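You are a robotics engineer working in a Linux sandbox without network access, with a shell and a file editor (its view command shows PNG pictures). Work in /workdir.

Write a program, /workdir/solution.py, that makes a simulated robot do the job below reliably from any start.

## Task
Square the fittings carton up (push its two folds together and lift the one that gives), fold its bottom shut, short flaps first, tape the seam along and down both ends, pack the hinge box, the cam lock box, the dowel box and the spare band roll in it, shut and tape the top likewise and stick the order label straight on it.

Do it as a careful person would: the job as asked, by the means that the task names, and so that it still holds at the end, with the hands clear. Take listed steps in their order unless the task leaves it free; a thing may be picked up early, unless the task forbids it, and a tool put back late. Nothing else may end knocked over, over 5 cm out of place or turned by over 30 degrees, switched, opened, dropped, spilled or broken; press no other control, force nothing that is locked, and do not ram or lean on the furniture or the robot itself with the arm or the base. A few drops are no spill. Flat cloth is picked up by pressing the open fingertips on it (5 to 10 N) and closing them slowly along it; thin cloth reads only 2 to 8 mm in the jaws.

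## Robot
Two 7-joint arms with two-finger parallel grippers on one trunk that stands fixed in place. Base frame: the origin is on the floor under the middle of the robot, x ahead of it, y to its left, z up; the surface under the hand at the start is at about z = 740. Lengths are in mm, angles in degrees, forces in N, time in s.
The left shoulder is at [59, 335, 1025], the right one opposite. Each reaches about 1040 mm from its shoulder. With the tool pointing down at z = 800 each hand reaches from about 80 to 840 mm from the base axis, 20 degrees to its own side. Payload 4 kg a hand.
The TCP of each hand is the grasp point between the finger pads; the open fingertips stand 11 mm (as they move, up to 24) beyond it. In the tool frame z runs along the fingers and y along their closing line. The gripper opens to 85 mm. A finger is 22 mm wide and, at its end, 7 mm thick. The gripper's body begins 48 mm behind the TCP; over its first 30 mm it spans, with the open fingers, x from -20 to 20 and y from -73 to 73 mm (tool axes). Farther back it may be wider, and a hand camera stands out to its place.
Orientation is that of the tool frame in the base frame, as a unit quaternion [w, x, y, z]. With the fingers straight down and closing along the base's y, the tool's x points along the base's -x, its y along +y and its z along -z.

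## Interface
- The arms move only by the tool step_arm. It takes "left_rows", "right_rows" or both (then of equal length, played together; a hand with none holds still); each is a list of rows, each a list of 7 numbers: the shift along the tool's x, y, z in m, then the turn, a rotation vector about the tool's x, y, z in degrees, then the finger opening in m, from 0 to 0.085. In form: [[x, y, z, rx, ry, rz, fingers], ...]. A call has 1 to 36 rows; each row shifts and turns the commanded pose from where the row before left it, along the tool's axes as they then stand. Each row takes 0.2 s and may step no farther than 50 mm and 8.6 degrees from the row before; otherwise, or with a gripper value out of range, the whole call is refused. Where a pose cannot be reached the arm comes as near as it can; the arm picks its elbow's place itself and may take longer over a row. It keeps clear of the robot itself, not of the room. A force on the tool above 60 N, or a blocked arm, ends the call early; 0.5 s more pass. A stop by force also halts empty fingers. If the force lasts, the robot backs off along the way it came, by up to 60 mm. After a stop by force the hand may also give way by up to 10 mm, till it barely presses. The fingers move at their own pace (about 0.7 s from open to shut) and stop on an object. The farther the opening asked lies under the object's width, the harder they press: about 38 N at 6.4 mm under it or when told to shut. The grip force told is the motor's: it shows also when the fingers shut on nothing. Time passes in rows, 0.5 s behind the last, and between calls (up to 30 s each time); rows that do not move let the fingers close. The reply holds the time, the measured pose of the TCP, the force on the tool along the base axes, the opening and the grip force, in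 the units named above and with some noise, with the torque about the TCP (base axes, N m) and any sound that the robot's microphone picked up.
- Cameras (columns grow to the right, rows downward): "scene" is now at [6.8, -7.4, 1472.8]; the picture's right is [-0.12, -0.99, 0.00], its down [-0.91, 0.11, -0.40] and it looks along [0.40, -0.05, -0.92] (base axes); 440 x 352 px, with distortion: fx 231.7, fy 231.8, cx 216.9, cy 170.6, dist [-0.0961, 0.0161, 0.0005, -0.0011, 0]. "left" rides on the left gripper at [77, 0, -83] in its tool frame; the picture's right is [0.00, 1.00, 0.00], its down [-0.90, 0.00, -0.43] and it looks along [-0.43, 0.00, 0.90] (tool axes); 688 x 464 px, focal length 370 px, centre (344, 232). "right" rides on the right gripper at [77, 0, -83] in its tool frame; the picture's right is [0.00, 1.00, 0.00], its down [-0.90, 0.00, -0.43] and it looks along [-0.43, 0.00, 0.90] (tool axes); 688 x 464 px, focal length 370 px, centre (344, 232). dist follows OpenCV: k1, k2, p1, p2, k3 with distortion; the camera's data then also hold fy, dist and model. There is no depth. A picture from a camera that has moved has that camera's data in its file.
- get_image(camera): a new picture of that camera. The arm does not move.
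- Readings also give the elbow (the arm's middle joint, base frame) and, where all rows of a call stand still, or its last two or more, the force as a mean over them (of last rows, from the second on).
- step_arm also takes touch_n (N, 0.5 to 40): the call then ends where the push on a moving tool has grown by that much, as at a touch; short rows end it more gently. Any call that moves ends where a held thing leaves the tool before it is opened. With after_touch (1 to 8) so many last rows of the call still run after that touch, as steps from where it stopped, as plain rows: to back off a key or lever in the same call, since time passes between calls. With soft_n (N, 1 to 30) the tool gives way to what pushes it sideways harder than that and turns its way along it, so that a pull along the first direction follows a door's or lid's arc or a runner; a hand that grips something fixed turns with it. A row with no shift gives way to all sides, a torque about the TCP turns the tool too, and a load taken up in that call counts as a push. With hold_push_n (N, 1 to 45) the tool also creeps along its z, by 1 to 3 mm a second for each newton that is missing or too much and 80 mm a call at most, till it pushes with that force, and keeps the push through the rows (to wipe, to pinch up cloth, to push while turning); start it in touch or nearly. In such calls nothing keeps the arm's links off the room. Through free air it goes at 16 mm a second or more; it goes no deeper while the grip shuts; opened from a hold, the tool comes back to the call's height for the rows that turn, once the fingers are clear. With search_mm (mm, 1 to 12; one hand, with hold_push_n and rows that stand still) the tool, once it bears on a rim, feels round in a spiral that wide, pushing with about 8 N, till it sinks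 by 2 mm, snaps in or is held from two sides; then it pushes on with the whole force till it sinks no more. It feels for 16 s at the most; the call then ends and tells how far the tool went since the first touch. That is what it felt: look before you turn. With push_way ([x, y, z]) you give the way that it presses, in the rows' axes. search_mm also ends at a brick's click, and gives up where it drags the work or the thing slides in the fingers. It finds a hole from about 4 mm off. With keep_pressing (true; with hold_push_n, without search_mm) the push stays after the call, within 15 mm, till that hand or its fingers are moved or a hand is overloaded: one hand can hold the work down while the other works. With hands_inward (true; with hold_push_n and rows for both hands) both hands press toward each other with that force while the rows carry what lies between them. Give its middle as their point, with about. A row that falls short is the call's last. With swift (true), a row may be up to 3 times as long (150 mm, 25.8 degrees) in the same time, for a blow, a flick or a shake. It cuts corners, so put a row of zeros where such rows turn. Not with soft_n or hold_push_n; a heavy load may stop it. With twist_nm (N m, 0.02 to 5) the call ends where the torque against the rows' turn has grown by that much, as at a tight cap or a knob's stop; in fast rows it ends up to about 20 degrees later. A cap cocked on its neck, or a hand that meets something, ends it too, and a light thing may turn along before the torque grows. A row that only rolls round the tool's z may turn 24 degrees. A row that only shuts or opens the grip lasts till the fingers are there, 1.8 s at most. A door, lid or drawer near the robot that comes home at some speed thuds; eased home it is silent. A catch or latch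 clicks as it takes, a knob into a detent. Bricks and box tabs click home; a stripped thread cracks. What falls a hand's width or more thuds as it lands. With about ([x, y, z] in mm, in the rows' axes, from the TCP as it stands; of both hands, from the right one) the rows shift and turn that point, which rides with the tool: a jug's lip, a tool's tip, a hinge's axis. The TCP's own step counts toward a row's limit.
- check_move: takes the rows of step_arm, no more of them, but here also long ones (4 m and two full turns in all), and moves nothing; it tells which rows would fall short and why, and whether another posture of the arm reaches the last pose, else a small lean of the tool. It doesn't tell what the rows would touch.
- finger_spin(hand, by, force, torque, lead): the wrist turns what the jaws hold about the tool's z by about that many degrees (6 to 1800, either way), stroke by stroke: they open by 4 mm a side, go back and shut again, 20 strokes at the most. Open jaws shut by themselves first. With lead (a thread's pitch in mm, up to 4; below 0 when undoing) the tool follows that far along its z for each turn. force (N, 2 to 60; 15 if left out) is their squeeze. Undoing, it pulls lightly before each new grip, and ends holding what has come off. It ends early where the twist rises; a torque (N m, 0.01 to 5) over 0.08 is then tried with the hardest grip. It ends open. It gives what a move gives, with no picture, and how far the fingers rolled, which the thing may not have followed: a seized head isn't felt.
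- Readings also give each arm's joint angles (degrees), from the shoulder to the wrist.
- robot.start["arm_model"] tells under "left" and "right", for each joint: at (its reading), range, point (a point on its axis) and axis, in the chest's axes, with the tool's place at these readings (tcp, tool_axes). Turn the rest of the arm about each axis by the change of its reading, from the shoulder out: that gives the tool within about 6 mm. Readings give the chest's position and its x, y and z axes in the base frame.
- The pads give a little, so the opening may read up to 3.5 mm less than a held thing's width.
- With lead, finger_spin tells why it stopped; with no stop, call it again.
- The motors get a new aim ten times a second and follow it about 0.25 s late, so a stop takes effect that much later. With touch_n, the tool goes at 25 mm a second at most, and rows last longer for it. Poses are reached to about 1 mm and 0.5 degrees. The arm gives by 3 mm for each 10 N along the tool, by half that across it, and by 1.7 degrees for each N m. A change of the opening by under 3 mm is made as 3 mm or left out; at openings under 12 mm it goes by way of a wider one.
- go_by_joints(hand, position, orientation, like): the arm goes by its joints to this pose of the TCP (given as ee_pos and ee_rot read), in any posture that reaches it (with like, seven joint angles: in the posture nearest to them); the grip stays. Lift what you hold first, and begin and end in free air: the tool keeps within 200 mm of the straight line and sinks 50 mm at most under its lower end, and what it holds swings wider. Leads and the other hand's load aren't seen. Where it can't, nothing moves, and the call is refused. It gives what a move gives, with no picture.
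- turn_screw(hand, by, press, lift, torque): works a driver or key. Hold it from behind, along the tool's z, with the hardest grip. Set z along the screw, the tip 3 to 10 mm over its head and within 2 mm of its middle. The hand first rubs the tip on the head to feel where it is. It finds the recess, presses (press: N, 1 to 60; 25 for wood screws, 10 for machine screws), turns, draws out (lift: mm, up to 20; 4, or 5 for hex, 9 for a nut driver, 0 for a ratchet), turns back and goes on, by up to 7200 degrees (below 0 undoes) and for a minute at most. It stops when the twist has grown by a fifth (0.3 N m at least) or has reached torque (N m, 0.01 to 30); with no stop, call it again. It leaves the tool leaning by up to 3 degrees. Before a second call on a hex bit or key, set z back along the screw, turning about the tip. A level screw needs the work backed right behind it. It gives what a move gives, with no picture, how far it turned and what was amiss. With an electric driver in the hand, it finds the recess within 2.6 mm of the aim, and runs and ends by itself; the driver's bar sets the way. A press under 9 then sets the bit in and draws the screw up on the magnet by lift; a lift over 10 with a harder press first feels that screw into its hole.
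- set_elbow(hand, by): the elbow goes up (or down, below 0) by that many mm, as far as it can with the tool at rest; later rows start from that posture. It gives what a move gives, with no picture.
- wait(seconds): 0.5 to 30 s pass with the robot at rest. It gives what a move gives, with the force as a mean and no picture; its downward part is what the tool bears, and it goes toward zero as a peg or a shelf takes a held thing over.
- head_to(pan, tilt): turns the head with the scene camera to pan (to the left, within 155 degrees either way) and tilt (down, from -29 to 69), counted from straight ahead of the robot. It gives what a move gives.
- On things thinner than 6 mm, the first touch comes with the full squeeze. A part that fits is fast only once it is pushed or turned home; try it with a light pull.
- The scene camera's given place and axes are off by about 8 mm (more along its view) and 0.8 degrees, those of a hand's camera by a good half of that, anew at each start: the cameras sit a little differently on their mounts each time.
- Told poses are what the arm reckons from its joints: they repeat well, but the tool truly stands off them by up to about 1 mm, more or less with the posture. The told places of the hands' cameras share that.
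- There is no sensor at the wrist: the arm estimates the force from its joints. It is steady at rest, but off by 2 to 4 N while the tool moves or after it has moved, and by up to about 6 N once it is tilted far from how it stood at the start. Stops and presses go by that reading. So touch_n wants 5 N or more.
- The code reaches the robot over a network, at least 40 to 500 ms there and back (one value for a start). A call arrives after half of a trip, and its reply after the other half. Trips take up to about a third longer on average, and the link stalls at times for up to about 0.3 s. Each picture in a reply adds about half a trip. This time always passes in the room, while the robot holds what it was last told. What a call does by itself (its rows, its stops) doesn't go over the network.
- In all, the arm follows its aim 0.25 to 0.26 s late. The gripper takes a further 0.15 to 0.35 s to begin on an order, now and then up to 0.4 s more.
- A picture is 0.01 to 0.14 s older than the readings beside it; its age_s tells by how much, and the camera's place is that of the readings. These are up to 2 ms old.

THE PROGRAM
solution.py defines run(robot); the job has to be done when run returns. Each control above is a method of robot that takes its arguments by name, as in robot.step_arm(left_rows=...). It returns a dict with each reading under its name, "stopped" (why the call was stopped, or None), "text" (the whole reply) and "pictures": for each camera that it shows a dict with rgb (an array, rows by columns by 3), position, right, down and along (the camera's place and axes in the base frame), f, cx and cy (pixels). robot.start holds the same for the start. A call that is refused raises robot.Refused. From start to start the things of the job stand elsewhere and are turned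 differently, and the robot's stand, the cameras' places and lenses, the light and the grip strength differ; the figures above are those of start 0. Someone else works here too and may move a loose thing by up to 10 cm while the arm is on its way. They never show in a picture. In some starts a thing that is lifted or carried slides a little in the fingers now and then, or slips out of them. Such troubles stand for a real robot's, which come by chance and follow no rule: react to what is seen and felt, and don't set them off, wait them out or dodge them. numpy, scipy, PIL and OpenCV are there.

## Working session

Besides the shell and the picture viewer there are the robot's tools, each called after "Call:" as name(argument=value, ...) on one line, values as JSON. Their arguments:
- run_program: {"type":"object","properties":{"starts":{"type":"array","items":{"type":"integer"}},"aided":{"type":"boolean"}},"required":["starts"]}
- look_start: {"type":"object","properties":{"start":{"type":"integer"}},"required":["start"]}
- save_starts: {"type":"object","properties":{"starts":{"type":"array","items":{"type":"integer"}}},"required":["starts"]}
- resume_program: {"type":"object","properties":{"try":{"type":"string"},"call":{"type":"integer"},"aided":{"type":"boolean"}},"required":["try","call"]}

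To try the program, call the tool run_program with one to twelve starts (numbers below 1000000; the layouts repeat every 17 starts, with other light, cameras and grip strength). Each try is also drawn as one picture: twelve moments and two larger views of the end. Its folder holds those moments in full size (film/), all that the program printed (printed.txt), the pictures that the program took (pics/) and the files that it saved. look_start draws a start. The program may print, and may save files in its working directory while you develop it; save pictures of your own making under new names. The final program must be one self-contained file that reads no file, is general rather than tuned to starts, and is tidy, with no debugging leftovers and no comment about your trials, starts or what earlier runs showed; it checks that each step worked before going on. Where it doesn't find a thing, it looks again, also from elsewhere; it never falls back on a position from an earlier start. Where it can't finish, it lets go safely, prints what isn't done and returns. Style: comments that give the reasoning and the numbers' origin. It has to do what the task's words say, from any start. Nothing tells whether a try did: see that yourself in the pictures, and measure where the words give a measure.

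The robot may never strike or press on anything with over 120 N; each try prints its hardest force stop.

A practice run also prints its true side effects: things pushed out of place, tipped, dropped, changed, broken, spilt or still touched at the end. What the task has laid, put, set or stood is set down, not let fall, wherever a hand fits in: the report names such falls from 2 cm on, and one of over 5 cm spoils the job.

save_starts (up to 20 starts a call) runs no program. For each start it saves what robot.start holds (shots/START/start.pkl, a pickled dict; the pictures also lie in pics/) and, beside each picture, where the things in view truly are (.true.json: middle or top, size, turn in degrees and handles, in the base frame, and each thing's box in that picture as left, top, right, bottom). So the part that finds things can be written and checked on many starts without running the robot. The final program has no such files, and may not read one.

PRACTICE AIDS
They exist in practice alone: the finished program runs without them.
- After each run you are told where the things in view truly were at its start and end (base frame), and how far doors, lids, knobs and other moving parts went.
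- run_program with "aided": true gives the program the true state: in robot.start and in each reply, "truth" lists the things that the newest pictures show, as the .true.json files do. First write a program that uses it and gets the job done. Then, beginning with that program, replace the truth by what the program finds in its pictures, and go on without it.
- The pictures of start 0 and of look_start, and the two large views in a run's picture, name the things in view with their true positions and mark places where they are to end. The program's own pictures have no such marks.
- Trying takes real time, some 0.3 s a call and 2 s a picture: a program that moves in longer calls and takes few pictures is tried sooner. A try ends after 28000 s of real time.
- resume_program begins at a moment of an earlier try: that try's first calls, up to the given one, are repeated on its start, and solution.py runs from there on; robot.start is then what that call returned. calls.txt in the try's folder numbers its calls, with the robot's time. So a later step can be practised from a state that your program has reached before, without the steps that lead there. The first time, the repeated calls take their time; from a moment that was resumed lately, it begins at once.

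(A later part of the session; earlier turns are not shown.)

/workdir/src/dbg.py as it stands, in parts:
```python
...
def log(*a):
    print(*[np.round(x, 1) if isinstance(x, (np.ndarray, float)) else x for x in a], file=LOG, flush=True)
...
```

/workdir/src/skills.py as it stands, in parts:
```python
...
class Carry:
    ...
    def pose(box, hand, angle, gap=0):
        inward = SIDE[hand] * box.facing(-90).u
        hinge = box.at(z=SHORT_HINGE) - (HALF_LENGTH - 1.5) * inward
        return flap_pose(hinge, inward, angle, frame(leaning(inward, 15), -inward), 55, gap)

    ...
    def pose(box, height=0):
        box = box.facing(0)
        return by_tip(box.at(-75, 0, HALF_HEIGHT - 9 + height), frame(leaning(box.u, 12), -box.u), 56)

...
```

Call:
run_program(starts=[0,1,3,6,8,9,10,14], aided=true)

```text
start 0: the program ran to its end; ended at 989 s after 383 calls; force stops 0; side effects: none; picture: runs/047_start0/film.png
truly, at the start (base frame, mm): fittings carton middle [473.0, 12.0, 742.0], turned -90.0 degrees; hinge box middle [522.0, 175.0, 757.0], turned -174.0 degrees; fittings carton inside top [431.0, 11.0, 818.0], turned -90.0 degrees; cam lock box middle [489.0, 298.0, 755.0], turned -155.0 degrees; dowel box middle [366.0, 214.0, 756.0], turned -96.0 degrees; spare band roll middle [653.0, 152.0, 751.0], turned -107.0 degrees; order label middle [491.0, -499.0, 815.0], turned -77.0 degrees; fittings carton back bottom flap middle [388.0, -139.0, 751.0], turned to 0.0 degrees (shut 90.0, open 0.0); fittings carton back wall middle [474.0, -138.0, 751.0], turned to 178.0 degrees (shut 90.0, open 0.0); red tape gun middle [502.0, -309.0, 769.0], turned 0.0 degrees; fittings carton back top flap middle [561.0, -137.0, 751.0],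 turned to 0.0 degrees (shut 90.0, open 0.0); fittings carton front bottom flap middle [387.0, 11.0, 742.0], turned to 0.0 degrees (shut 90.0, open 0.0); fittings carton left bottom flap middle [391.0, 46.0, 748.0], turned to 0.0 degrees (shut 90.0, open 0.0); fittings carton left wall middle [473.0, 47.0, 748.0], turned to 2.0 degrees (shut 90.0, open 0.0); fittings carton front top flap middle [560.0, 12.0, 742.0], turned to 0.0 degrees (shut 90.0, open 0.0); fittings carton left top flap middle [556.0, 47.0, 748.0], turned to 0.0 degrees (shut 90.0, open 0.0)
truly, at the end (base frame, mm): fittings carton middle [640.0, 100.0, 790.0], turned -90.0 degrees; hinge box middle [647.0, 357.0, 789.0], turned 180.0 degrees; cam lock box middle [443.0, 397.0, 755.0], turned 180.0 degrees; dowel box middle [642.0, 356.0, 756.0], turned -180.0 degrees; spare band roll middle [334.0, 399.0, 751.0], turned -76.0 degrees; order label middle [491.0, -499.0, 815.0], turned -77.0 degrees; fittings carton left top flap middle [564.0, 211.0, 872.0], turned to 0.0 degrees (shut 90.0, open 0.0); fittings carton back top flap middle [488.0, 99.0, 876.0], turned to 1.1 degrees (shut 90.0, open 0.0); fittings carton left wall middle [564.0, 211.0, 790.0], turned to 89.4 degrees (shut 90.0, open 0.0); order label dispenser middle [541.0, -488.0, 777.0], turned -77.0 degrees; fittings carton front top flap middle [641.0, 100.0, 876.0], turned to -0.0 degrees (shut 90.0, open 0.0); red tape gun middle [518.0, -270.0, 769.0], turned -73.0 degrees; fittings carton back wall middle [487.0, 99.0, 790.0], turned to 90.6 degrees (shut 90.0, open 0.0); fittings carton left bottom flap middle [564.0, 173.0, 746.0], turned to 89.9 degrees (shut 90.0, open 0.0); fittings carton right top flap middle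 [563.0, -12.0, 872.0], turned to -0.0 degrees (shut 90.0, open 0.0); fittings carton back bottom flap middle [525.0, 99.0, 742.0], turned to 90.2 degrees (shut 90.0, open 0.0)
truly, parts that move: fittings carton back bottom flap turns from 90 (shut) to 0 (open) degrees: 0 at the start, 0 to 90.3 on the way, 90.2 at the end; fittings carton back wall turns from 90 (shut) to 0 (open) degrees: 178 at the start, 45 to 178 on the way, 90.6 at the end; fittings carton back top flap turns from 90 (shut) to 0 (open) degrees: 0 at the start, -0.7 to 1.1 on the way, 1.1 at the end; fittings carton front bottom flap turns from 90 (shut) to 0 (open) degrees: 0 at the start, 0 to 90.6 on the way, 90.2 at the end; fittings carton left bottom flap turns from 90 (shut) to 0 (open) degrees: 0 at the start, 0 to 127.4 on the way, 89.9 at the end; fittings carton left wall turns from 90 (shut) to 0 (open) degrees: 2 at the start, 2 to 135 on the way, 89.4 at the end; fittings carton front top flap turns from 90 (shut) to 0 (open) degrees: 0 at the start, -0.6 to 2.5 on the way, -0 at the end; fittings carton left top flap turns from 90 (shut) to 0 (open) degrees: 0 at the start, 0 to 0 on the way, 0 at the end
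Trying to square the carton up: the spare band roll slipped out of the fingers.
Trying to pack it and fold the short top flaps: something is in the way.
Trying to pack it and fold the short top flaps: something is in the way.
Trying to pack it and fold the short top flaps: something is in the way.
Trying to pack it and fold the short top flaps: something is in the way.
Not done: pack it and fold the short top flaps; fold the long top flaps; tape the top; stick the label on.

start 1: the program ran to its end; ended at 1246 s after 486 calls; force stops 0; side effects: none; picture: runs/047_start1/film.png
truly, at the start (base frame, mm): fittings carton middle [520.0, 139.0, 742.0], turned -33.0 degrees; hinge box middle [747.0, 512.0, 757.0], turned 147.0 degrees; fittings carton inside top [497.0, 104.0, 818.0], turned -33.0 degrees; cam lock box middle [571.0, 311.0, 755.0], turned 144.0 degrees; dowel box middle [563.0, 412.0, 756.0], turned -104.0 degrees; spare band roll middle [613.0, 569.0, 751.0], turned 129.0 degrees; order label middle [489.0, -318.0, 815.0], turned -114.0 degrees; fittings carton left top flap middle [535.0, 227.0, 748.0], turned to 0.0 degrees (shut 90.0, open 0.0); fittings carton left bottom flap middle [446.0, 89.0, 748.0], turned to 0.0 degrees (shut 90.0, open 0.0); fittings carton front bottom flap middle [473.0, 66.0, 742.0], turned to 0.0 degrees (shut 90.0, open 0.0); fittings carton front top flap middle [567.0, 211.0, 742.0], turned to 0.0 degrees (shut 90.0, open 0.0); red tape gun middle [557.0, -135.0, 769.0], turned 7.0 degrees; fittings carton back bottom flap middle [599.0, -15.0, 751.0], turned to 0.0 degrees (shut 90.0, open 0.0); fittings carton left wall middle [490.0, 158.0, 748.0], turned to 2.0 degrees (shut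 90.0, open 0.0); fittings carton back wall middle [646.0, 58.0, 751.0], turned to 178.0 degrees (shut 90.0, open 0.0)
truly, at the end (base frame, mm): fittings carton middle [614.0, 253.0, 790.0], turned -15.0 degrees; order label middle [607.0, 221.0, 840.0], turned -106.0 degrees; order label dispenser middle [535.0, -339.0, 777.0], turned -114.0 degrees; fittings carton left top flap middle [523.0, 198.0, 834.0], turned to 90.0 degrees (shut 90.0, open 0.0); fittings carton front top flap middle [604.0, 216.0, 838.0], turned to 90.3 degrees (shut 90.0, open 0.0); fittings carton left wall middle [486.0, 208.0, 790.0], turned to 89.9 degrees (shut 90.0, open 0.0); fittings carton back top flap middle [585.0, 142.0, 838.0], turned to 90.2 degrees (shut 90.0, open 0.0); red tape gun middle [558.0, -134.0, 769.0], turned 7.0 degrees; fittings carton back wall middle [575.0, 105.0, 790.0], turned to 90.1 degrees (shut 90.0, open 0.0)
truly, parts that move: fittings carton left top flap turns from 90 (shut) to 0 (open) degrees: 0 at the start, 0 to 127.2 on the way, 90 at the end; fittings carton left bottom flap turns from 90 (shut) to 0 (open) degrees: 0 at the start, 0 to 129.7 on the way, 89.7 at the end; fittings carton front bottom flap turns from 90 (shut) to 0 (open) degrees: 0 at the start, 0 to 90.6 on the way, 90 at the end; fittings carton front top flap turns from 90 (shut) to 0 (open) degrees: 0 at the start, -0.7 to 90.3 on the way, 90.3 at the end; fittings carton back bottom flap turns from 90 (shut) to 0 (open) degrees: 0 at the start, 0 to 90.3 on the way, 90 at the end; fittings carton left wall turns from 90 (shut) to 0 (open) degrees: 2 at the start, 2 to 135 on the way, 89.9 at the end; fittings carton back wall turns from 90 (shut) to 0 (open) degrees: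 178 at the start, 45 to 178 on the way, 90.1 at the end; fittings carton back top flap turns from 90 (shut) to 0 (open) degrees: 0 at the start, -0.2 to 90.6 on the way, 90.2 at the end
Trying to pack it and fold the short top flaps: the hinge box is not in the fingers.
Not done: the tape leaves card bare.

start 3: the program ran to its end; ended at 402 s after 194 calls; force stops 0; side effects: none; picture: runs/047_start3/film.png
truly, at the start (base frame, mm): fittings carton middle [543.0, 94.0, 742.0], turned -115.0 degrees; hinge box middle [621.0, 279.0, 757.0], turned -155.0 degrees; fittings carton inside top [505.0, 112.0, 818.0], turned -115.0 degrees; cam lock box middle [577.0, 385.0, 755.0], turned 93.0 degrees; dowel box middle [428.0, 321.0, 756.0], turned -18.0 degrees; spare band roll middle [471.0, 446.0, 751.0], turned -24.0 degrees; order label middle [438.0, -446.0, 815.0], turned -92.0 degrees; fittings carton back wall middle [480.0, -42.0, 751.0], turned to 178.0 degrees (shut 90.0, open 0.0); fittings carton back bottom flap middle [402.0, -6.0, 751.0], turned to 0.0 degrees (shut 90.0, open 0.0); fittings carton back top flap middle [559.0, -78.0, 751.0], turned to 0.0 degrees (shut 90.0, open 0.0); fittings carton front bottom flap middle [464.0, 130.0, 742.0], turned to 0.0 degrees (shut 90.0, open 0.0); fittings carton left wall middle [558.0, 126.0, 748.0], turned to 2.0 degrees (shut 90.0, open 0.0); fittings carton front top flap middle [621.0, 58.0, 742.0], turned to 0.0 degrees (shut 90.0, open 0.0); fittings carton left bottom flap middle [483.0, 161.0, 748.0], turned to 0.0 degrees (shut 90.0, open 0.0); fittings carton left top flap middle [632.0, 92.0, 748.0], turned to 0.0 degrees (shut 90.0, open 0.0); red tape gun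 middle [568.0, -270.0, 769.0], turned 15.0 degrees
truly, at the end (base frame, mm): fittings carton middle [579.0, 58.0, 742.0], turned -90.0 degrees; hinge box middle [695.0, 347.0, 757.0], turned 180.0 degrees; cam lock box middle [577.0, 385.0, 755.0], turned 93.0 degrees; dowel box middle [428.0, 321.0, 756.0], turned -18.0 degrees; spare band roll middle [471.0, 446.0, 751.0], turned -24.0 degrees; order label middle [438.0, -446.0, 815.0], turned -92.0 degrees; order label dispenser middle [489.0, -448.0, 777.0], turned -92.0 degrees; fittings carton left bottom flap middle [495.0, 152.0, 817.0], turned to 0.0 degrees (shut 90.0, open 0.0); fittings carton left wall middle [578.0, 152.0, 817.0], turned to 76.4 degrees (shut 90.0, open 0.0); red tape gun middle [568.0, -270.0, 769.0], turned 15.0 degrees; fittings carton left top flap middle [660.0, 153.0, 817.0], turned to 0.0 degrees (shut 90.0, open 0.0); fittings carton back bottom flap middle [492.0, 22.0, 891.0], turned to 0.0 degrees (shut 90.0, open 0.0); fittings carton back wall middle [579.0, 23.0, 891.0], turned to 103.6 degrees (shut 90.0, open 0.0); fittings carton back top flap middle [665.0, 24.0, 891.0], turned to 0.0 degrees (shut 90.0, open 0.0); fittings carton right bottom flap middle [497.0, -72.0, 816.0], turned to 0.0 degrees (shut 90.0, open 0.0); fittings carton right wall middle [580.0, -71.0, 816.0], turned to 76.4 degrees (shut 90.0, open 0.0)
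truly, parts that move: fittings carton back wall turns from 90 (shut) to 0 (open) degrees: 178 at the start, 45 to 178 on the way, 103.6 at the end; fittings carton back bottom flap turns from 90 (shut) to 0 (open) degrees: 0 at the start, 0 to 0 on the way, 0 at the end; fittings carton back top flap turns from 90 (shut) to 0 (open) degrees: 0 at the start, 0 to 0 on the way, 0 at the end; fittings carton front bottom flap turns from 90 (shut) to 0 (open) degrees: 0 at the start, 0 to 0.3 on the way, 0.3 at the end; fittings carton left wall turns from 90 (shut) to 0 (open) degrees: 2 at the start, 2 to 135 on the way, 76.4 at the end; fittings carton front top flap turns from 90 (shut) to 0 (open) degrees: 0 at the start, 0 to 0 on the way, 0 at the end; fittings carton left bottom flap turns from 90 (shut) to 0 (open) degrees: 0 at the start, 0 to 0 on the way, 0 at the end; fittings carton left top flap turns from 90 (shut) to 0 (open) degrees: 0 at the start, 0 to 0 on the way, 0 at the end
Trying to stand it bottom up: the carton is not as expected.
Trying to fold the short bottom flaps: the carton is not as expected.
Trying to fold the short bottom flaps: the carton is not as expected.
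Trying to fold the short bottom flaps: the carton is not as expected.
Trying to fold the short bottom flaps: the carton is not as expected.
Not done: fold the short bottom flaps; fold the long bottom flaps; tape the bottom; turn it over; stand it upright; pack it and fold the short top flaps; fold the long top flaps; tape the top; stick the label on.

start 6: the program ran to its end; ended at 351 s after 143 calls; force stops 0; side effects: none; picture: runs/047_start6/film.png
truly, at the start (base frame, mm): fittings carton middle [622.0, 161.0, 742.0], turned -85.0 degrees; hinge box middle [733.0, 573.0, 757.0], turned -28.0 degrees; fittings carton inside top [581.0, 158.0, 818.0], turned -85.0 degrees; cam lock box middle [801.0, 186.0, 755.0], turned 51.0 degrees; dowel box middle [619.0, 356.0, 756.0], turned -68.0 degrees; spare band roll middle [515.0, 408.0, 751.0], turned 169.0 degrees; order label middle [542.0, -347.0, 815.0], turned -100.0 degrees; fittings carton left bottom flap middle [537.0, 189.0, 748.0], turned to 0.0 degrees (shut 90.0, open 0.0); fittings carton back bottom flap middle [549.0, 5.0, 751.0], turned to 0.0 degrees (shut 90.0, open 0.0); fittings carton front bottom flap middle [536.0, 154.0, 742.0], turned to 0.0 degrees (shut 90.0, open 0.0); fittings carton left wall middle [620.0, 196.0, 748.0], turned to 2.0 degrees (shut 90.0, open 0.0); fittings carton back wall middle [635.0, 12.0, 751.0], turned to 178.0 degrees (shut 90.0, open 0.0); fittings carton left top flap middle [702.0, 203.0, 748.0], turned to 0.0 degrees (shut 90.0, open 0.0); red tape gun middle [610.0, -174.0, 769.0], turned 5.0 degrees
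truly, at the end (base frame, mm): fittings carton middle [605.0, 207.0, 742.0], turned -97.0 degrees; hinge box middle [733.0, 573.0, 757.0], turned -28.0 degrees; cam lock box middle [621.0, 490.0, 755.0], turned 15.0 degrees; dowel box middle [677.0, 363.0, 762.0], turned -77.0 degrees; spare band roll middle [515.0, 408.0, 751.0], turned 169.0 degrees; order label middle [542.0, -347.0, 815.0], turned -100.0 degrees; fittings carton left bottom flap middle [535.0, 305.0, 816.0], turned to -0.0 degrees (shut 90.0, open 0.0); fittings carton back bottom flap middle [514.0, 172.0, 888.0], turned to 0.0 degrees (shut 90.0, open 0.0); fittings carton left wall middle [616.0, 295.0, 816.0], turned to 71.8 degrees (shut 90.0, open 0.0); fittings carton back wall middle [599.0, 161.0, 888.0], turned to 108.2 degrees (shut 90.0, open 0.0); order label dispenser middle [591.0, -356.0, 777.0], turned -100.0 degrees; fittings carton left top flap middle [698.0, 285.0, 816.0], turned to 0.0 degrees (shut 90.0, open 0.0); fittings carton back top flap middle [685.0, 150.0, 888.0], turned to 0.0 degrees (shut 90.0, open 0.0); red tape gun middle [610.0, -174.0, 769.0], turned 5.0 degrees; fittings carton front bottom flap middle [520.0, 218.0, 742.0], turned to 0.2 degrees (shut 90.0, open 0.0); fittings carton right bottom flap middle [507.0, 84.0, 814.0], turned to -0.0 degrees (shut 90.0, open 0.0)
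truly, parts that move: fittings carton left bottom flap turns from 90 (shut) to 0 (open) degrees: 0 at the start, 0 to 0 on the way, -0 at the end; fittings carton back bottom flap turns from 90 (shut) to 0 (open) degrees: 0 at the start, 0 to 0 on the way, 0 at the end; fittings carton front bottom flap turns from 90 (shut) to 0 (open) degrees: 0 at the start, 0 to 0.2 on the way, 0.2 at the end; fittings carton left wall turns from 90 (shut) to 0 (open) degrees: 2 at the start, 2 to 105.2 on the way, 71.8 at the end; fittings carton back wall turns from 90 (shut) to 0 (open) degrees: 178 at the start, 74.8 to 178 on the way, 108.2 at the end; fittings carton left top flap turns from 90 (shut) to 0 (open) degrees: 0 at the start, 0 to 0 on the way, 0 at the end; fittings carton front top flap turns from 90 (shut) to 0 (open) degrees: 0 at the start, 0 to 0 on the way, 0 at the end; fittings carton back top flap turns from 90 (shut) to 0 (open) degrees: 0 at the start, 0 to 0 on the way, 0 at the end
Trying to square the carton up: the dowel box is not in the fingers.
Trying to square the carton up: the cam lock box slipped out of the fingers.
Trying to stand it bottom up: the carton is not as expected.
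Trying to stand it bottom up: the carton is not as expected.
Trying to stand it bottom up: the carton is not as expected.
Trying to stand it bottom up: the carton is not as expected.
Not done: stand it bottom up; fold the short bottom flaps; fold the long bottom flaps; tape the bottom; turn it over; stand it upright; pack it and fold the short top flaps; fold the long top flaps; tape the top; stick the label on.

start 8: the program ran to its end; ended at 1132 s after 428 calls; force stops 0; side effects: none; picture: runs/047_start8/film.png
truly, at the start (base frame, mm): fittings carton middle [502.0, 29.0, 742.0], turned -82.0 degrees; hinge box middle [740.0, 222.0, 757.0], turned 64.0 degrees; fittings carton inside top [460.0, 23.0, 818.0], turned -82.0 degrees; cam lock box middle [708.0, 51.0, 755.0], turned 13.0 degrees; dowel box middle [589.0, 316.0, 756.0], turned -89.0 degrees; spare band roll middle [452.0, 199.0, 751.0], turned 42.0 degrees; order label middle [568.0, -467.0, 815.0], turned -111.0 degrees; fittings carton back wall middle [522.0, -120.0, 751.0], turned to 178.0 degrees (shut 90.0, open 0.0); fittings carton back bottom flap middle [437.0, -132.0, 751.0], turned to 0.0 degrees (shut 90.0, open 0.0); red tape gun middle [590.0, -280.0, 769.0], turned 2.0 degrees; fittings carton back top flap middle [608.0, -108.0, 751.0], turned to 0.0 degrees (shut 90.0, open 0.0); fittings carton left wall middle [497.0, 63.0, 748.0], turned to 2.0 degrees (shut 90.0, open 0.0); fittings carton left top flap middle [579.0, 74.0, 748.0], turned to 0.0 degrees (shut 90.0, open 0.0); fittings carton left bottom flap middle [416.0, 52.0, 748.0], turned to 0.0 degrees (shut 90.0, open 0.0); fittings carton front top flap middle [588.0, 40.0, 742.0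], turned to 0.0 degrees (shut 90.0, open 0.0); fittings carton front bottom flap middle [417.0, 17.0, 742.0], turned to 0.0 degrees (shut 90.0, open 0.0)
truly, at the end (base frame, mm): fittings carton middle [612.0, 116.0, 790.0], turned -5.0 degrees; order label middle [611.0, 83.0, 840.0], turned -96.0 degrees; order label dispenser middle [615.0, -486.0, 777.0], turned -111.0 degrees; red tape gun middle [592.0, -278.0, 769.0], turned 1.0 degrees; fittings carton front top flap middle [609.0, 78.0, 838.0], turned to 90.3 degrees (shut 90.0, open 0.0); fittings carton left top flap middle [533.0, 46.0, 834.0], turned to 90.0 degrees (shut 90.0, open 0.0); fittings carton left wall middle [495.0, 49.0, 790.0], turned to 89.3 degrees (shut 90.0, open 0.0); fittings carton back top flap middle [604.0, 1.0, 838.0], turned to 90.2 degrees (shut 90.0, open 0.0)
truly, parts that move: fittings carton back wall turns from 90 (shut) to 0 (open) degrees: 178 at the start, 45 to 178 on the way, 90.7 at the end; fittings carton back bottom flap turns from 90 (shut) to 0 (open) degrees: 0 at the start, 0 to 90.3 on the way, 90 at the end; fittings carton back top flap turns from 90 (shut) to 0 (open) degrees: 0 at the start, -0.7 to 90.6 on the way, 90.2 at the end; fittings carton left wall turns from 90 (shut) to 0 (open) degrees: 2 at the start, 2 to 135 on the way, 89.3 at the end; fittings carton left top flap turns from 90 (shut) to 0 (open) degrees: 0 at the start, 0 to 128 on the way, 90 at the end; fittings carton left bottom flap turns from 90 (shut) to 0 (open) degrees: 0 at the start, 0 to 128 on the way, 89.7 at the end; fittings carton front top flap turns from 90 (shut) to 0 (open) degrees: 0 at the start, -0.5 to 90.3 on the way, 90.3 at the end; fittings carton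 front bottom flap turns from 90 (shut) to 0 (open) degrees: 0 at the start, 0 to 90.6 on the way, 90 at the end
The carton is packed, taped and labelled.

start 9: the program ran to its end; ended at 1439 s after 611 calls; force stops 0; side effects: none; picture: runs/047_start9/film.png
truly, at the start (base frame, mm): fittings carton middle [685.0, 230.0, 742.0], turned -94.0 degrees; hinge box middle [732.0, 509.0, 757.0], turned 8.0 degrees; fittings carton inside top [643.0, 233.0, 818.0], turned -94.0 degrees; cam lock box middle [624.0, 459.0, 755.0], turned -88.0 degrees; dowel box middle [540.0, 439.0, 756.0], turned -41.0 degrees; spare band roll middle [541.0, 608.0, 751.0], turned -155.0 degrees; order label middle [733.0, -338.0, 815.0], turned -76.0 degrees; fittings carton left bottom flap middle [605.0, 271.0, 748.0], turned to 0.0 degrees (shut 90.0, open 0.0); fittings carton right bottom flap middle [591.0, 51.0, 744.0], turned to -0.0 degrees (shut 90.0, open 0.0); fittings carton front bottom flap middle [599.0, 236.0, 742.0], turned to 0.0 degrees (shut 90.0, open 0.0); fittings carton back bottom flap middle [589.0, 86.0, 751.0], turned to 0.0 degrees (shut 90.0, open 0.0); fittings carton left wall middle [687.0, 265.0, 748.0], turned to 2.0 degrees (shut 90.0, open 0.0)
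truly, at the end (base frame, mm): fittings carton middle [630.0, 234.0, 790.0], turned -15.0 degrees; order label middle [624.0, 202.0, 840.0], turned -107.0 degrees; fittings carton left top flap middle [539.0, 179.0, 834.0], turned to 90.0 degrees (shut 90.0, open 0.0); fittings carton front top flap middle [620.0, 197.0, 838.0], turned to 90.3 degrees (shut 90.0, open 0.0); fittings carton left wall middle [502.0, 189.0, 790.0], turned to 89.8 degrees (shut 90.0, open 0.0); fittings carton back top flap middle [600.0, 123.0, 838.0], turned to 90.2 degrees (shut 90.0, open 0.0); red tape gun middle [665.0, -152.0, 769.0], turned -9.0 degrees; order label dispenser middle [782.0, -326.0, 777.0], turned -76.0 degrees; fittings carton back wall middle [590.0, 86.0, 790.0], turned to 90.2 degrees (shut 90.0, open 0.0)
truly, parts that move: fittings carton left bottom flap turns from 90 (shut) to 0 (open) degrees: 0 at the start, 0 to 124.5 on the way, 89.7 at the end; fittings carton right bottom flap turns from 90 (shut) to 0 (open) degrees: -0 at the start, -0 to 130.2 on the way, 89.7 at the end; fittings carton front bottom flap turns from 90 (shut) to 0 (open) degrees: 0 at the start, 0 to 90.6 on the way, 90 at the end; fittings carton back bottom flap turns from 90 (shut) to 0 (open) degrees: 0 at the start, 0 to 90.3 on the way, 90 at the end; fittings carton left wall turns from 90 (shut) to 0 (open) degrees: 2 at the start, 2 to 135 on the way, 89.8 at the end; fittings carton left top flap turns from 90 (shut) to 0 (open) degrees: 0 at the start, 0 to 127.2 on the way, 90 at the end; fittings carton back wall turns from 90 (shut) to 0 (open) degrees: 178 at the start, 45 to 178 on the way, 90.2 at the end; fittings carton back top flap turns from 90 (shut) to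 0 (open) degrees: 0 at the start, -0.9 to 90.6 on the way, 90.2 at the end
Trying to pack it and fold the short top flaps: the hinge box slipped out of the fingers.
Trying to stand it upright: the carton is not as expected.
Trying to stand it upright: the carton is not as expected.
Trying to pack it and fold the short top flaps: something is in the way.
Trying to pack it and fold the short top flaps: the spare band roll slipped out of the fingers.
The carton is packed, taped and labelled.

start 10: the program ran to its end; ended at 1133 s after 437 calls; force stops 0; side effects: none; picture: runs/047_start10/film.png
truly, at the start (base frame, mm): fittings carton middle [565.0, 115.0, 742.0], turned -90.0 degrees; hinge box middle [520.0, 476.0, 757.0], turned -166.0 degrees; fittings carton inside top [523.0, 115.0, 818.0], turned -90.0 degrees; cam lock box middle [757.0, 216.0, 755.0], turned 80.0 degrees; dowel box middle [703.0, 437.0, 756.0], turned 179.0 degrees; spare band roll middle [425.0, 279.0, 751.0], turned -145.0 degrees; order label middle [602.0, -400.0, 815.0], turned -90.0 degrees; fittings carton back bottom flap middle [479.0, -35.0, 751.0], turned to 0.0 degrees (shut 90.0, open 0.0); fittings carton back wall middle [565.0, -35.0, 751.0], turned to 178.0 degrees (shut 90.0, open 0.0); fittings carton left bottom flap middle [483.0, 150.0, 748.0], turned to 0.0 degrees (shut 90.0, open 0.0); red tape gun middle [588.0, -245.0, 769.0], turned 0.0 degrees; fittings carton back top flap middle [651.0, -35.0, 751.0], turned to 0.0 degrees (shut 90.0, open 0.0); fittings carton left wall middle [565.0, 150.0, 748.0], turned to 2.0 degrees (shut 90.0, open 0.0); fittings carton front bottom flap middle [479.0, 115.0, 742.0], turned to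 0.0 degrees (shut 90.0, open 0.0); fittings carton left top flap middle [647.0, 150.0, 748.0], turned to 0.0 degrees (shut 90.0, open 0.0); fittings carton front top flap middle [651.0, 115.0, 742.0], turned to 0.0 degrees (shut 90.0, open 0.0)
truly, at the end (base frame, mm): fittings carton middle [615.0, 209.0, 790.0], turned -25.0 degrees; order label middle [601.0, 180.0, 840.0], turned -117.0 degrees; fittings carton left top flap middle [516.0, 170.0, 834.0], turned to 90.0 degrees (shut 90.0, open 0.0); fittings carton front top flap middle [599.0, 175.0, 838.0], turned to 90.3 degrees (shut 90.0, open 0.0); fittings carton left wall middle [481.0, 186.0, 790.0], turned to 89.9 degrees (shut 90.0, open 0.0); order label dispenser middle [652.0, -400.0, 777.0], turned -90.0 degrees; red tape gun middle [588.0, -244.0, 769.0], turned -1.0 degrees; fittings carton back top flap middle [567.0, 104.0, 838.0], turned to 90.2 degrees (shut 90.0, open 0.0); fittings carton back wall middle [551.0, 70.0, 790.0], turned to 90.1 degrees (shut 90.0, open 0.0); fittings carton right wall middle [684.0, 93.0, 790.0], turned to 89.9 degrees (shut 90.0, open 0.0)
truly, parts that move: fittings carton back bottom flap turns from 90 (shut) to 0 (open) degrees: 0 at the start, 0 to 90.3 on the way, 90 at the end; fittings carton back wall turns from 90 (shut) to 0 (open) degrees: 178 at the start, 45 to 178 on the way, 90.1 at the end; fittings carton left bottom flap turns from 90 (shut) to 0 (open) degrees: 0 at the start, 0 to 132.6 on the way, 89.7 at the end; fittings carton back top flap turns from 90 (shut) to 0 (open) degrees: 0 at the start, -0.5 to 90.6 on the way, 90.2 at the end; fittings carton left wall turns from 90 (shut) to 0 (open) degrees: 2 at the start, 2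 to 135 on the way, 89.9 at the end; fittings carton front bottom flap turns from 90 (shut) to 0 (open) degrees: 0 at the start, 0 to 90.6 on the way, 90 at the end; fittings carton left top flap turns from 90 (shut) to 0 (open) degrees: 0 at the start, 0 to 126.5 on the way, 90 at the end; fittings carton front top flap turns from 90 (shut) to 0 (open) degrees: 0 at the start, -1 to 90.3 on the way, 90.3 at the end
The carton is packed, taped and labelled.

start 14: the program ran to its end; ended at 1147 s after 451 calls; force stops 0; side effects: none; picture: runs/047_start14/film.png
truly, at the start (base frame, mm): fittings carton middle [570.0, 76.0, 742.0], turned -84.0 degrees; hinge box middle [712.0, 394.0, 757.0], turned -81.0 degrees; fittings carton inside top [528.0, 71.0, 818.0], turned -84.0 degrees; cam lock box middle [598.0, 311.0, 755.0], turned 38.0 degrees; dowel box middle [488.0, 248.0, 756.0], turned -120.0 degrees; spare band roll middle [506.0, 470.0, 751.0], turned -22.0 degrees; order label middle [654.0, -426.0, 815.0], turned -108.0 degrees; fittings carton back bottom flap middle [499.0, -82.0, 751.0], turned to 0.0 degrees (shut 90.0, open 0.0); fittings carton back wall middle [585.0, -73.0, 751.0], turned to 178.0 degrees (shut 90.0, open 0.0); fittings carton front bottom flap middle [484.0, 67.0, 742.0], turned to 0.0 degrees (shut 90.0, open 0.0); red tape gun middle [573.0, -271.0, 769.0], turned -5.0 degrees; fittings carton left wall middle [566.0, 111.0, 748.0], turned to 2.0 degrees (shut 90.0, open 0.0); fittings carton left top flap middle [648.0, 119.0, 748.0], turned to 0.0 degrees (shut 90.0, open 0.0); fittings carton left bottom flap middle [484.0, 102.0, 748.0], turned to 0.0 degrees (shut 90.0, open 0.0);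 fittings carton back top flap middle [671.0, -65.0, 751.0], turned to 0.0 degrees (shut 90.0, open 0.0); fittings carton front top flap middle [656.0, 84.0, 742.0], turned to 0.0 degrees (shut 90.0, open 0.0)
truly, at the end (base frame, mm): fittings carton middle [651.0, 172.0, 790.0], turned -20.0 degrees; order label middle [639.0, 140.0, 840.0], turned -109.0 degrees; red tape gun middle [574.0, -271.0, 769.0], turned -5.0 degrees; fittings carton left top flap middle [556.0, 125.0, 834.0], turned to 90.0 degrees (shut 90.0, open 0.0); fittings carton front top flap middle [638.0, 137.0, 838.0], turned to 90.3 degrees (shut 90.0, open 0.0); fittings carton left wall middle [520.0, 138.0, 790.0], turned to 90.0 degrees (shut 90.0, open 0.0); order label dispenser middle [702.0, -442.0, 777.0], turned -108.0 degrees; fittings carton back top flap middle [612.0, 64.0, 838.0], turned to 90.2 degrees (shut 90.0, open 0.0)
truly, parts that move: fittings carton back bottom flap turns from 90 (shut) to 0 (open) degrees: 0 at the start, 0 to 90.3 on the way, 90 at the end; fittings carton back wall turns from 90 (shut) to 0 (open) degrees: 178 at the start, 45 to 178 on the way, 90 at the end; fittings carton front bottom flap turns from 90 (shut) to 0 (open) degrees: 0 at the start, 0 to 90.6 on the way, 90 at the end; fittings carton left wall turns from 90 (shut) to 0 (open) degrees: 2 at the start, 2 to 135 on the way, 90 at the end; fittings carton left top flap turns from 90 (shut) to 0 (open) degrees: 0 at the start, 0 to 127.9 on the way, 90 at the end; fittings carton left bottom flap turns from 90 (shut) to 0 (open) degrees: 0 at the start, 0 to 129.1 on the way, 89.7 at the end; fittings carton back top flap turns from 90 (shut) to 0 (open) degrees: 0 at the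 start, -0.7 to 90.6 on the way, 90.2 at the end; fittings carton front top flap turns from 90 (shut) to 0 (open) degrees: 0 at the start, -0.8 to 90.3 on the way, 90.3 at the end
The carton is packed, taped and labelled.
```

```bash
cd /workdir; cat > ev.sh <<'E'
#!/bin/bash
# ev.sh dir pattern [after] [before]
sed 's/ *#.*//; s/the commanded pose.*//; s/the force on the tool changed by as much as was asked/TOUCH/; s/ cpu.*//' /workdir/runs/$1/log.txt | grep -E -A${3:-0} -B${4:-0} "$2" | cut -c1-${W:-190}
E
chmod +x ev.sh; ./ev.sh 047_start3 "square_up|drag|== 1|see carton" | head -40; ./ev.sh 047_start6 "square_up|drag|== 1" | head -30
```

```text
  see carton True s sh [98 98 27 92] [516 30 740] y-114.2 form 0   err [11 -82] 0.8
--
49 drag:938  l[536 142 972] e[-1 1 0] F[1 1 0] g0/23 r[440 -68 975] e[-1 0 0] F[-0 0 -0] g0/22 | 543,94,742 y-115 t0 W 2 2 178 B 0 0 0 0 T 0 . . 0
  see carton True l+r+s sh [89] [512 25 740] y-114.9 form 0  moved [-0 0] -0 err [7 -87] 0.1
53 drag:940  l[536 141 831] e[-0 0 -1] F[0 1 2] g0/22 r[440 -68 834] e[0 -0 -0] F[-1 1 1] g0/23 | 543,94,742 y-115 t0 W 2 . 178 B 0 . 0 0 T 0 . 0 0
54 drag:941  l[536 141 784] e[-0 0 1] F[2 0 0] g0/23 r[441 -68 787] e[1 -1 0] F[-0 2 1] g0/23 | 543,94,742 y-115 t0 W 2 . 178 B 0 . 0 0 T 0 . 0 0
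55 drag:942  l[537 141 775] e[1 0 10] F[-3 4 20] g0/18 r[441 -68 778] e[1 -0 10] F[-4 -2 22] g0/18 | 543,94,742 y-115 t0 W 2 . 178 B 0 . 0 0 T 0 . 0 0
56 drag:944  l[556 160 775] e[4 1 10] F[5 2 18] g0/18 r[511 -64 778] e[-0 4 10] F[-8 2 18] g0/18 | 571,115,742 y-102 t0 W 2 . 178 B 0 . 0 0 T 0 . 0 0
57 drag:945  l[552 159 812] e[0 0 0] F[1 1 -0] g0/23 r[513 -68 816] e[1 0 1] F[-3 1 -0] g0/22 | 568,114,742 y-100 t0 W 2 . 178 B 0 . 0 0 T 0 . 0 0
58 drag:946  l[551 158 912] e[-0 0 0] F[0 1 1] g0/23 r[512 -69 916] e[1 -0 1] F[-1 1 2] g0/23 | 568,114,742 y-100 t0 W 2 . 178 B 0 . 0 0 T 0 . 0 0
59 square_up:969  l[563 249 965] e[-0 -1 0] F[1 1 2] g0/22 r[492 -158 971] e[0 -1 1] F[-0 2 1] g0/22 | 568,114,742 y-100 t0 W 2 . 178 B 0 . 0 0 T 0 . 0 0
  see carton True l+r+s sh [92] [555 39 740] y-100.5 form 0  moved [-2 -2] -1 err [28 -83] -0.5
63 square_up:972  l[563 248 830] e[-1 0 1] F[1 1 0] g0/23 r[488 -158 836] e[-0 1 0] F[1 0 0] g0/22 | 568,114,742 y-100 t0 W 2 2 178 B 0 0 0 0 T 0 . . .
64 square_up:973  l[563 248 769] e[-0 0 0] F[2 0 0] g0/23 r[487 -158 774] e[-1 0 -0] F[-0 0 2] g0/22 | 568,114,742 y-100 t0 W 2 2 178 B 0 0 0 0 T 0 . . .
65 square_up:974  l[563 249 765] e[-1 1 0] F[2 1 0] g0/22 r[487 -158 771] e[-1 -0 0] F[0 -0 2] g0/23 | 568,114,742 y-100 t0 W 2 2 178 B 0 0 0 0 T 0 . . .
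66 square_up:975  l[561 235 766] e[2 15 2] F[5 22 3] g0/22 r[491 -144 770] e[-2 -13 -0] F[-5 -20 6] g0/23 | 569,114,742 y-100 t0 W 2 2 178 B 0 0 0 0 T 0 0 . .
67 square_up:994  l[549 176 766] e[-0 3 0] F[3 7 -0] g0/22 r[503 -76 915] e[-0 2 6] F[-2 -1 13] g0/22 | 555,41,744 y-100 t1 W 90 90 89 B 0 0 0 0 T 0 0 . .
68 square_up:995  l[552 196 796] e[-2 -1 1] F[0 2 1] g0/22 | 555,41,742 y-100 t0 W 89 89 90 B 0 0 . 0 T 0 0 . 0
69 square_up:996  l[570 285 996] e[0 -1 1] F[0 1 1] g0/22 | 555,41,742 y-100 t0 W 89 89 90 B 0 0 0 0 T . 0 . 0
70 square_up:997  r[528 52 865] e[0 1 8] F[-1 -2 14] g0/22 | 562,69,742 y-101 t0 W 135 135 45 B . 0 0 0 T . 0 0 0
71 square_up:998  | 562,70,742 y-101 t0 W 135 135 45 B . 0 0 0 T . 0 0 0
72 square_up:999  r[506 -62 910] e[-0 1 0] F[-1 2 0] g0/23 | 562,72,742 y-101 t0 W 92 92 88 B 0 0 0 0 T . 0 . 0
73 square_up:1000  r[505 -65 925] e[-0 0 0] F[1 2 1] g0/23 | 562,72,742 y-101 t0 W 92 92 88 B 0 0 . 0 T 0 0 . 0
74 square_up:1001  r[488 -154 985] e[-1 -0 0] F[2 0 -0] g0/23 | 562,72,742 y-101 t0 W 92 92 88 B 0 0 . 0 T 0 0 . 0
== 1 stand it bottom up call 74
--
  see carton True l+r+s sh [64 31 65 58 27] [562 74 818] y-101.1 form 1 [-1 1 -0 -1 -1] moved [6 29] -1 
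--
  see carton True l+r+s sh [60 30 59 6 19] [563 74 818] y-101.2 form 1 [-2 -0 0 -1 2] moved [0 0] -0 
--
  see carton False l+r+s sh [39 13 22 16 40] [578 40 818] y90.0 form 1  moved [0 0] 0 
--
  see carton False l+r+s sh [43 5 4 12 6 4 11 27 11 6 10 14 13 7 38] [578 40 818] y90.0 form 1  moved [0 0] 0 
--
  see carton False l+r+s sh [37 21 16 9 12 6 13 9 15 14 9 25 16 5 37 [578 40 818] y90.0 form 1  moved [0 0] 0 
--
  see carton True l+r+s sh [46 5 4 10 4 28 57 46 55 16 59 9 33 34 2 [625 31 864] y89.7 form 2  moved [47 -9] -0 
--
  see carton False l+r+s sh [9 15 7 10 4] [625 31 864] y89.7 form 2  moved [0 0] 0 
--
50 drag:938  l[592 200 973] e[-0 0 1] F[0 2 0] g0/24 r[612 -30 974] e[-0 0 -0] F[-1 1 0] g0/25 | 622,161,742 y-85 t0 W 2 . 178 B 0 0 0 0 T 0 . . 0
--
54 drag:940  l[593 198 831] e[1 -0 -0] F[0 0 1] g0/24 r[612 -30 834] e[0 0 -1] F[-1 1 -1] g0/25 | 622,161,742 y-85 t0 W 2 . 178 B 0 . 0 0 T 0 . 0 0
55 drag:941  l[594 198 784] e[2 -1 0] F[-0 -1 3] g0/24 r[612 -31 787] e[1 0 0] F[-1 2 1] g0/25 | 622,161,742 y-85 t0 W 2 . 178 B 0 . 0 0 T 0 . 0 0
56 drag:942  l[594 198 775] e[2 -1 10] F[-4 2 18] g0/21 r[613 -31 778] e[2 0 10] F[-3 -1 15] g0/20 | 623,161,742 y-85 t0 W 2 . 178 B 0 . 0 0 T 0 . 0 0
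57 drag:944  l[574 213 775] e[3 -4 10] F[-3 -2 18] g0/21 r[579 -14 778] e[7 -1 10] F[5 -1 13] g0/22 | 601,174,742 y-88 t0 W 2 . 178 B 0 . 0 0 T 0 . 0 0
58 drag:945  l[573 216 812] e[1 -1 0] F[1 0 1] g0/25 r[573 -13 815] e[1 -0 -0] F[0 1 0] g0/26 | 599,176,742 y-89 t0 W 2 . 178 B 0 . 0 0 T 0 . 0 0
59 drag:946  l[573 216 912] e[1 -1 1] F[1 0 2] g0/24 r[573 -13 915] e[1 -0 0] F[-1 3 1] g0/25 | 599,176,742 y-89 t0 W 2 . 178 B 0 . 0 0 T 0 . 0 0
60 square_up:969  l[569 308 965] e[1 -1 0] F[-0 -1 0] g0/24 r[569 -104 970] e[1 -0 -0] F[-0 0 0] g0/25 | 599,176,742 y-89 t0 W 2 . 178 B 0 . 0 0 T 0 . 0 0
--
64 square_up:972  l[566 307 829] e[-0 -0 -0] F[-0 -1 1] g0/25 r[574 -106 836] e[0 0 -0] F[-0 0 0] g0/26 | 599,176,742 y-89 t0 W 2 2 178 B 0 0 0 0 T 0 . . .
65 square_up:973  l[566 308 769] e[-1 0 0] F[0 -3 1] g0/24 r[574 -106 775] e[1 -0 1] F[-1 1 0] g0/25 | 599,176,742 y-89 t0 W 2 2 178 B 0 0 0 0 T 0 . . .
66 square_up:974  l[566 308 765] e[-1 0 0] F[0 -2 2] g0/24 r[574 -105 771] e[1 0 0] F[-1 2 1] g0/25 | 599,176,742 y-89 t0 W 2 2 178 B 0 0 0 0 T 0 . . .
67 square_up:975  l[566 293 766] e[-1 13 1] F[-1 18 3] g0/24 r[576 -91 772] e[3 -14 1] F[-2 -16 4] g0/25 | 600,176,742 y-89 t0 W 2 2 178 B 0 0 0 0 T 0 . . .
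68 square_up:994  l[568 232 765] e[-0 3 -0] F[3 3 -1] g0/24 r[576 -23 915] e[2 0 5] F[-0 -0 8] g0/25 | 602,101,743 y-88 t1 W 89 89 90 B 0 0 0 0 T 0 . . 0
69 square_up:995  l[566 253 795] e[-1 -1 0] F[3 -2 0] g0/24 | 602,101,742 y-88 t0 W 88 88 91 B 0 0 0 0 T 0 . . 0
70 square_up:996  l[565 343 995] e[-0 -1 0] F[3 -1 -0] g0/24 | 602,101,742 y-88 t0 W 88 88 91 B 0 0 0 0 T . . . 0
71 square_up:997  r[573 107 857] e[0 0 -0] F[-1 0 1] g0/25 | 605,207,742 y-97 t0 W 105 105 74 B 0 0 0 0 T . . 0 0
72 square_up:998  | 605,207,742 y-97 t0 W 105 105 74 B 0 0 0 0 T . . 0 0
73 square_up:999  r[575 -8 911] e[1 0 0] F[-1 1 2] g0/25 | 605,207,742 y-97 t0 W 71 71 108 B 0 0 . 0 T 0 . . 0
74 square_up:1000  r[575 -11 926] e[-0 -0 1] F[-0 2 1] g0/25 | 605,207,742 y-97 t0 W 71 71 108 B 0 0 . 0 T 0 . . 0
75 square_up:1001  r[576 -101 986] e[-0 -0 1] F[-1 0 1] g0/26 | 605,207,742 y-97 t0 W 71 71 108 B 0 0 . 0 T 0 . . 0
== 1 stand it bottom up call 75
--
== 1 stand it bottom up call 91
--
== 1 stand it bottom up call 115
--
== 1 stand it bottom up call 135
```

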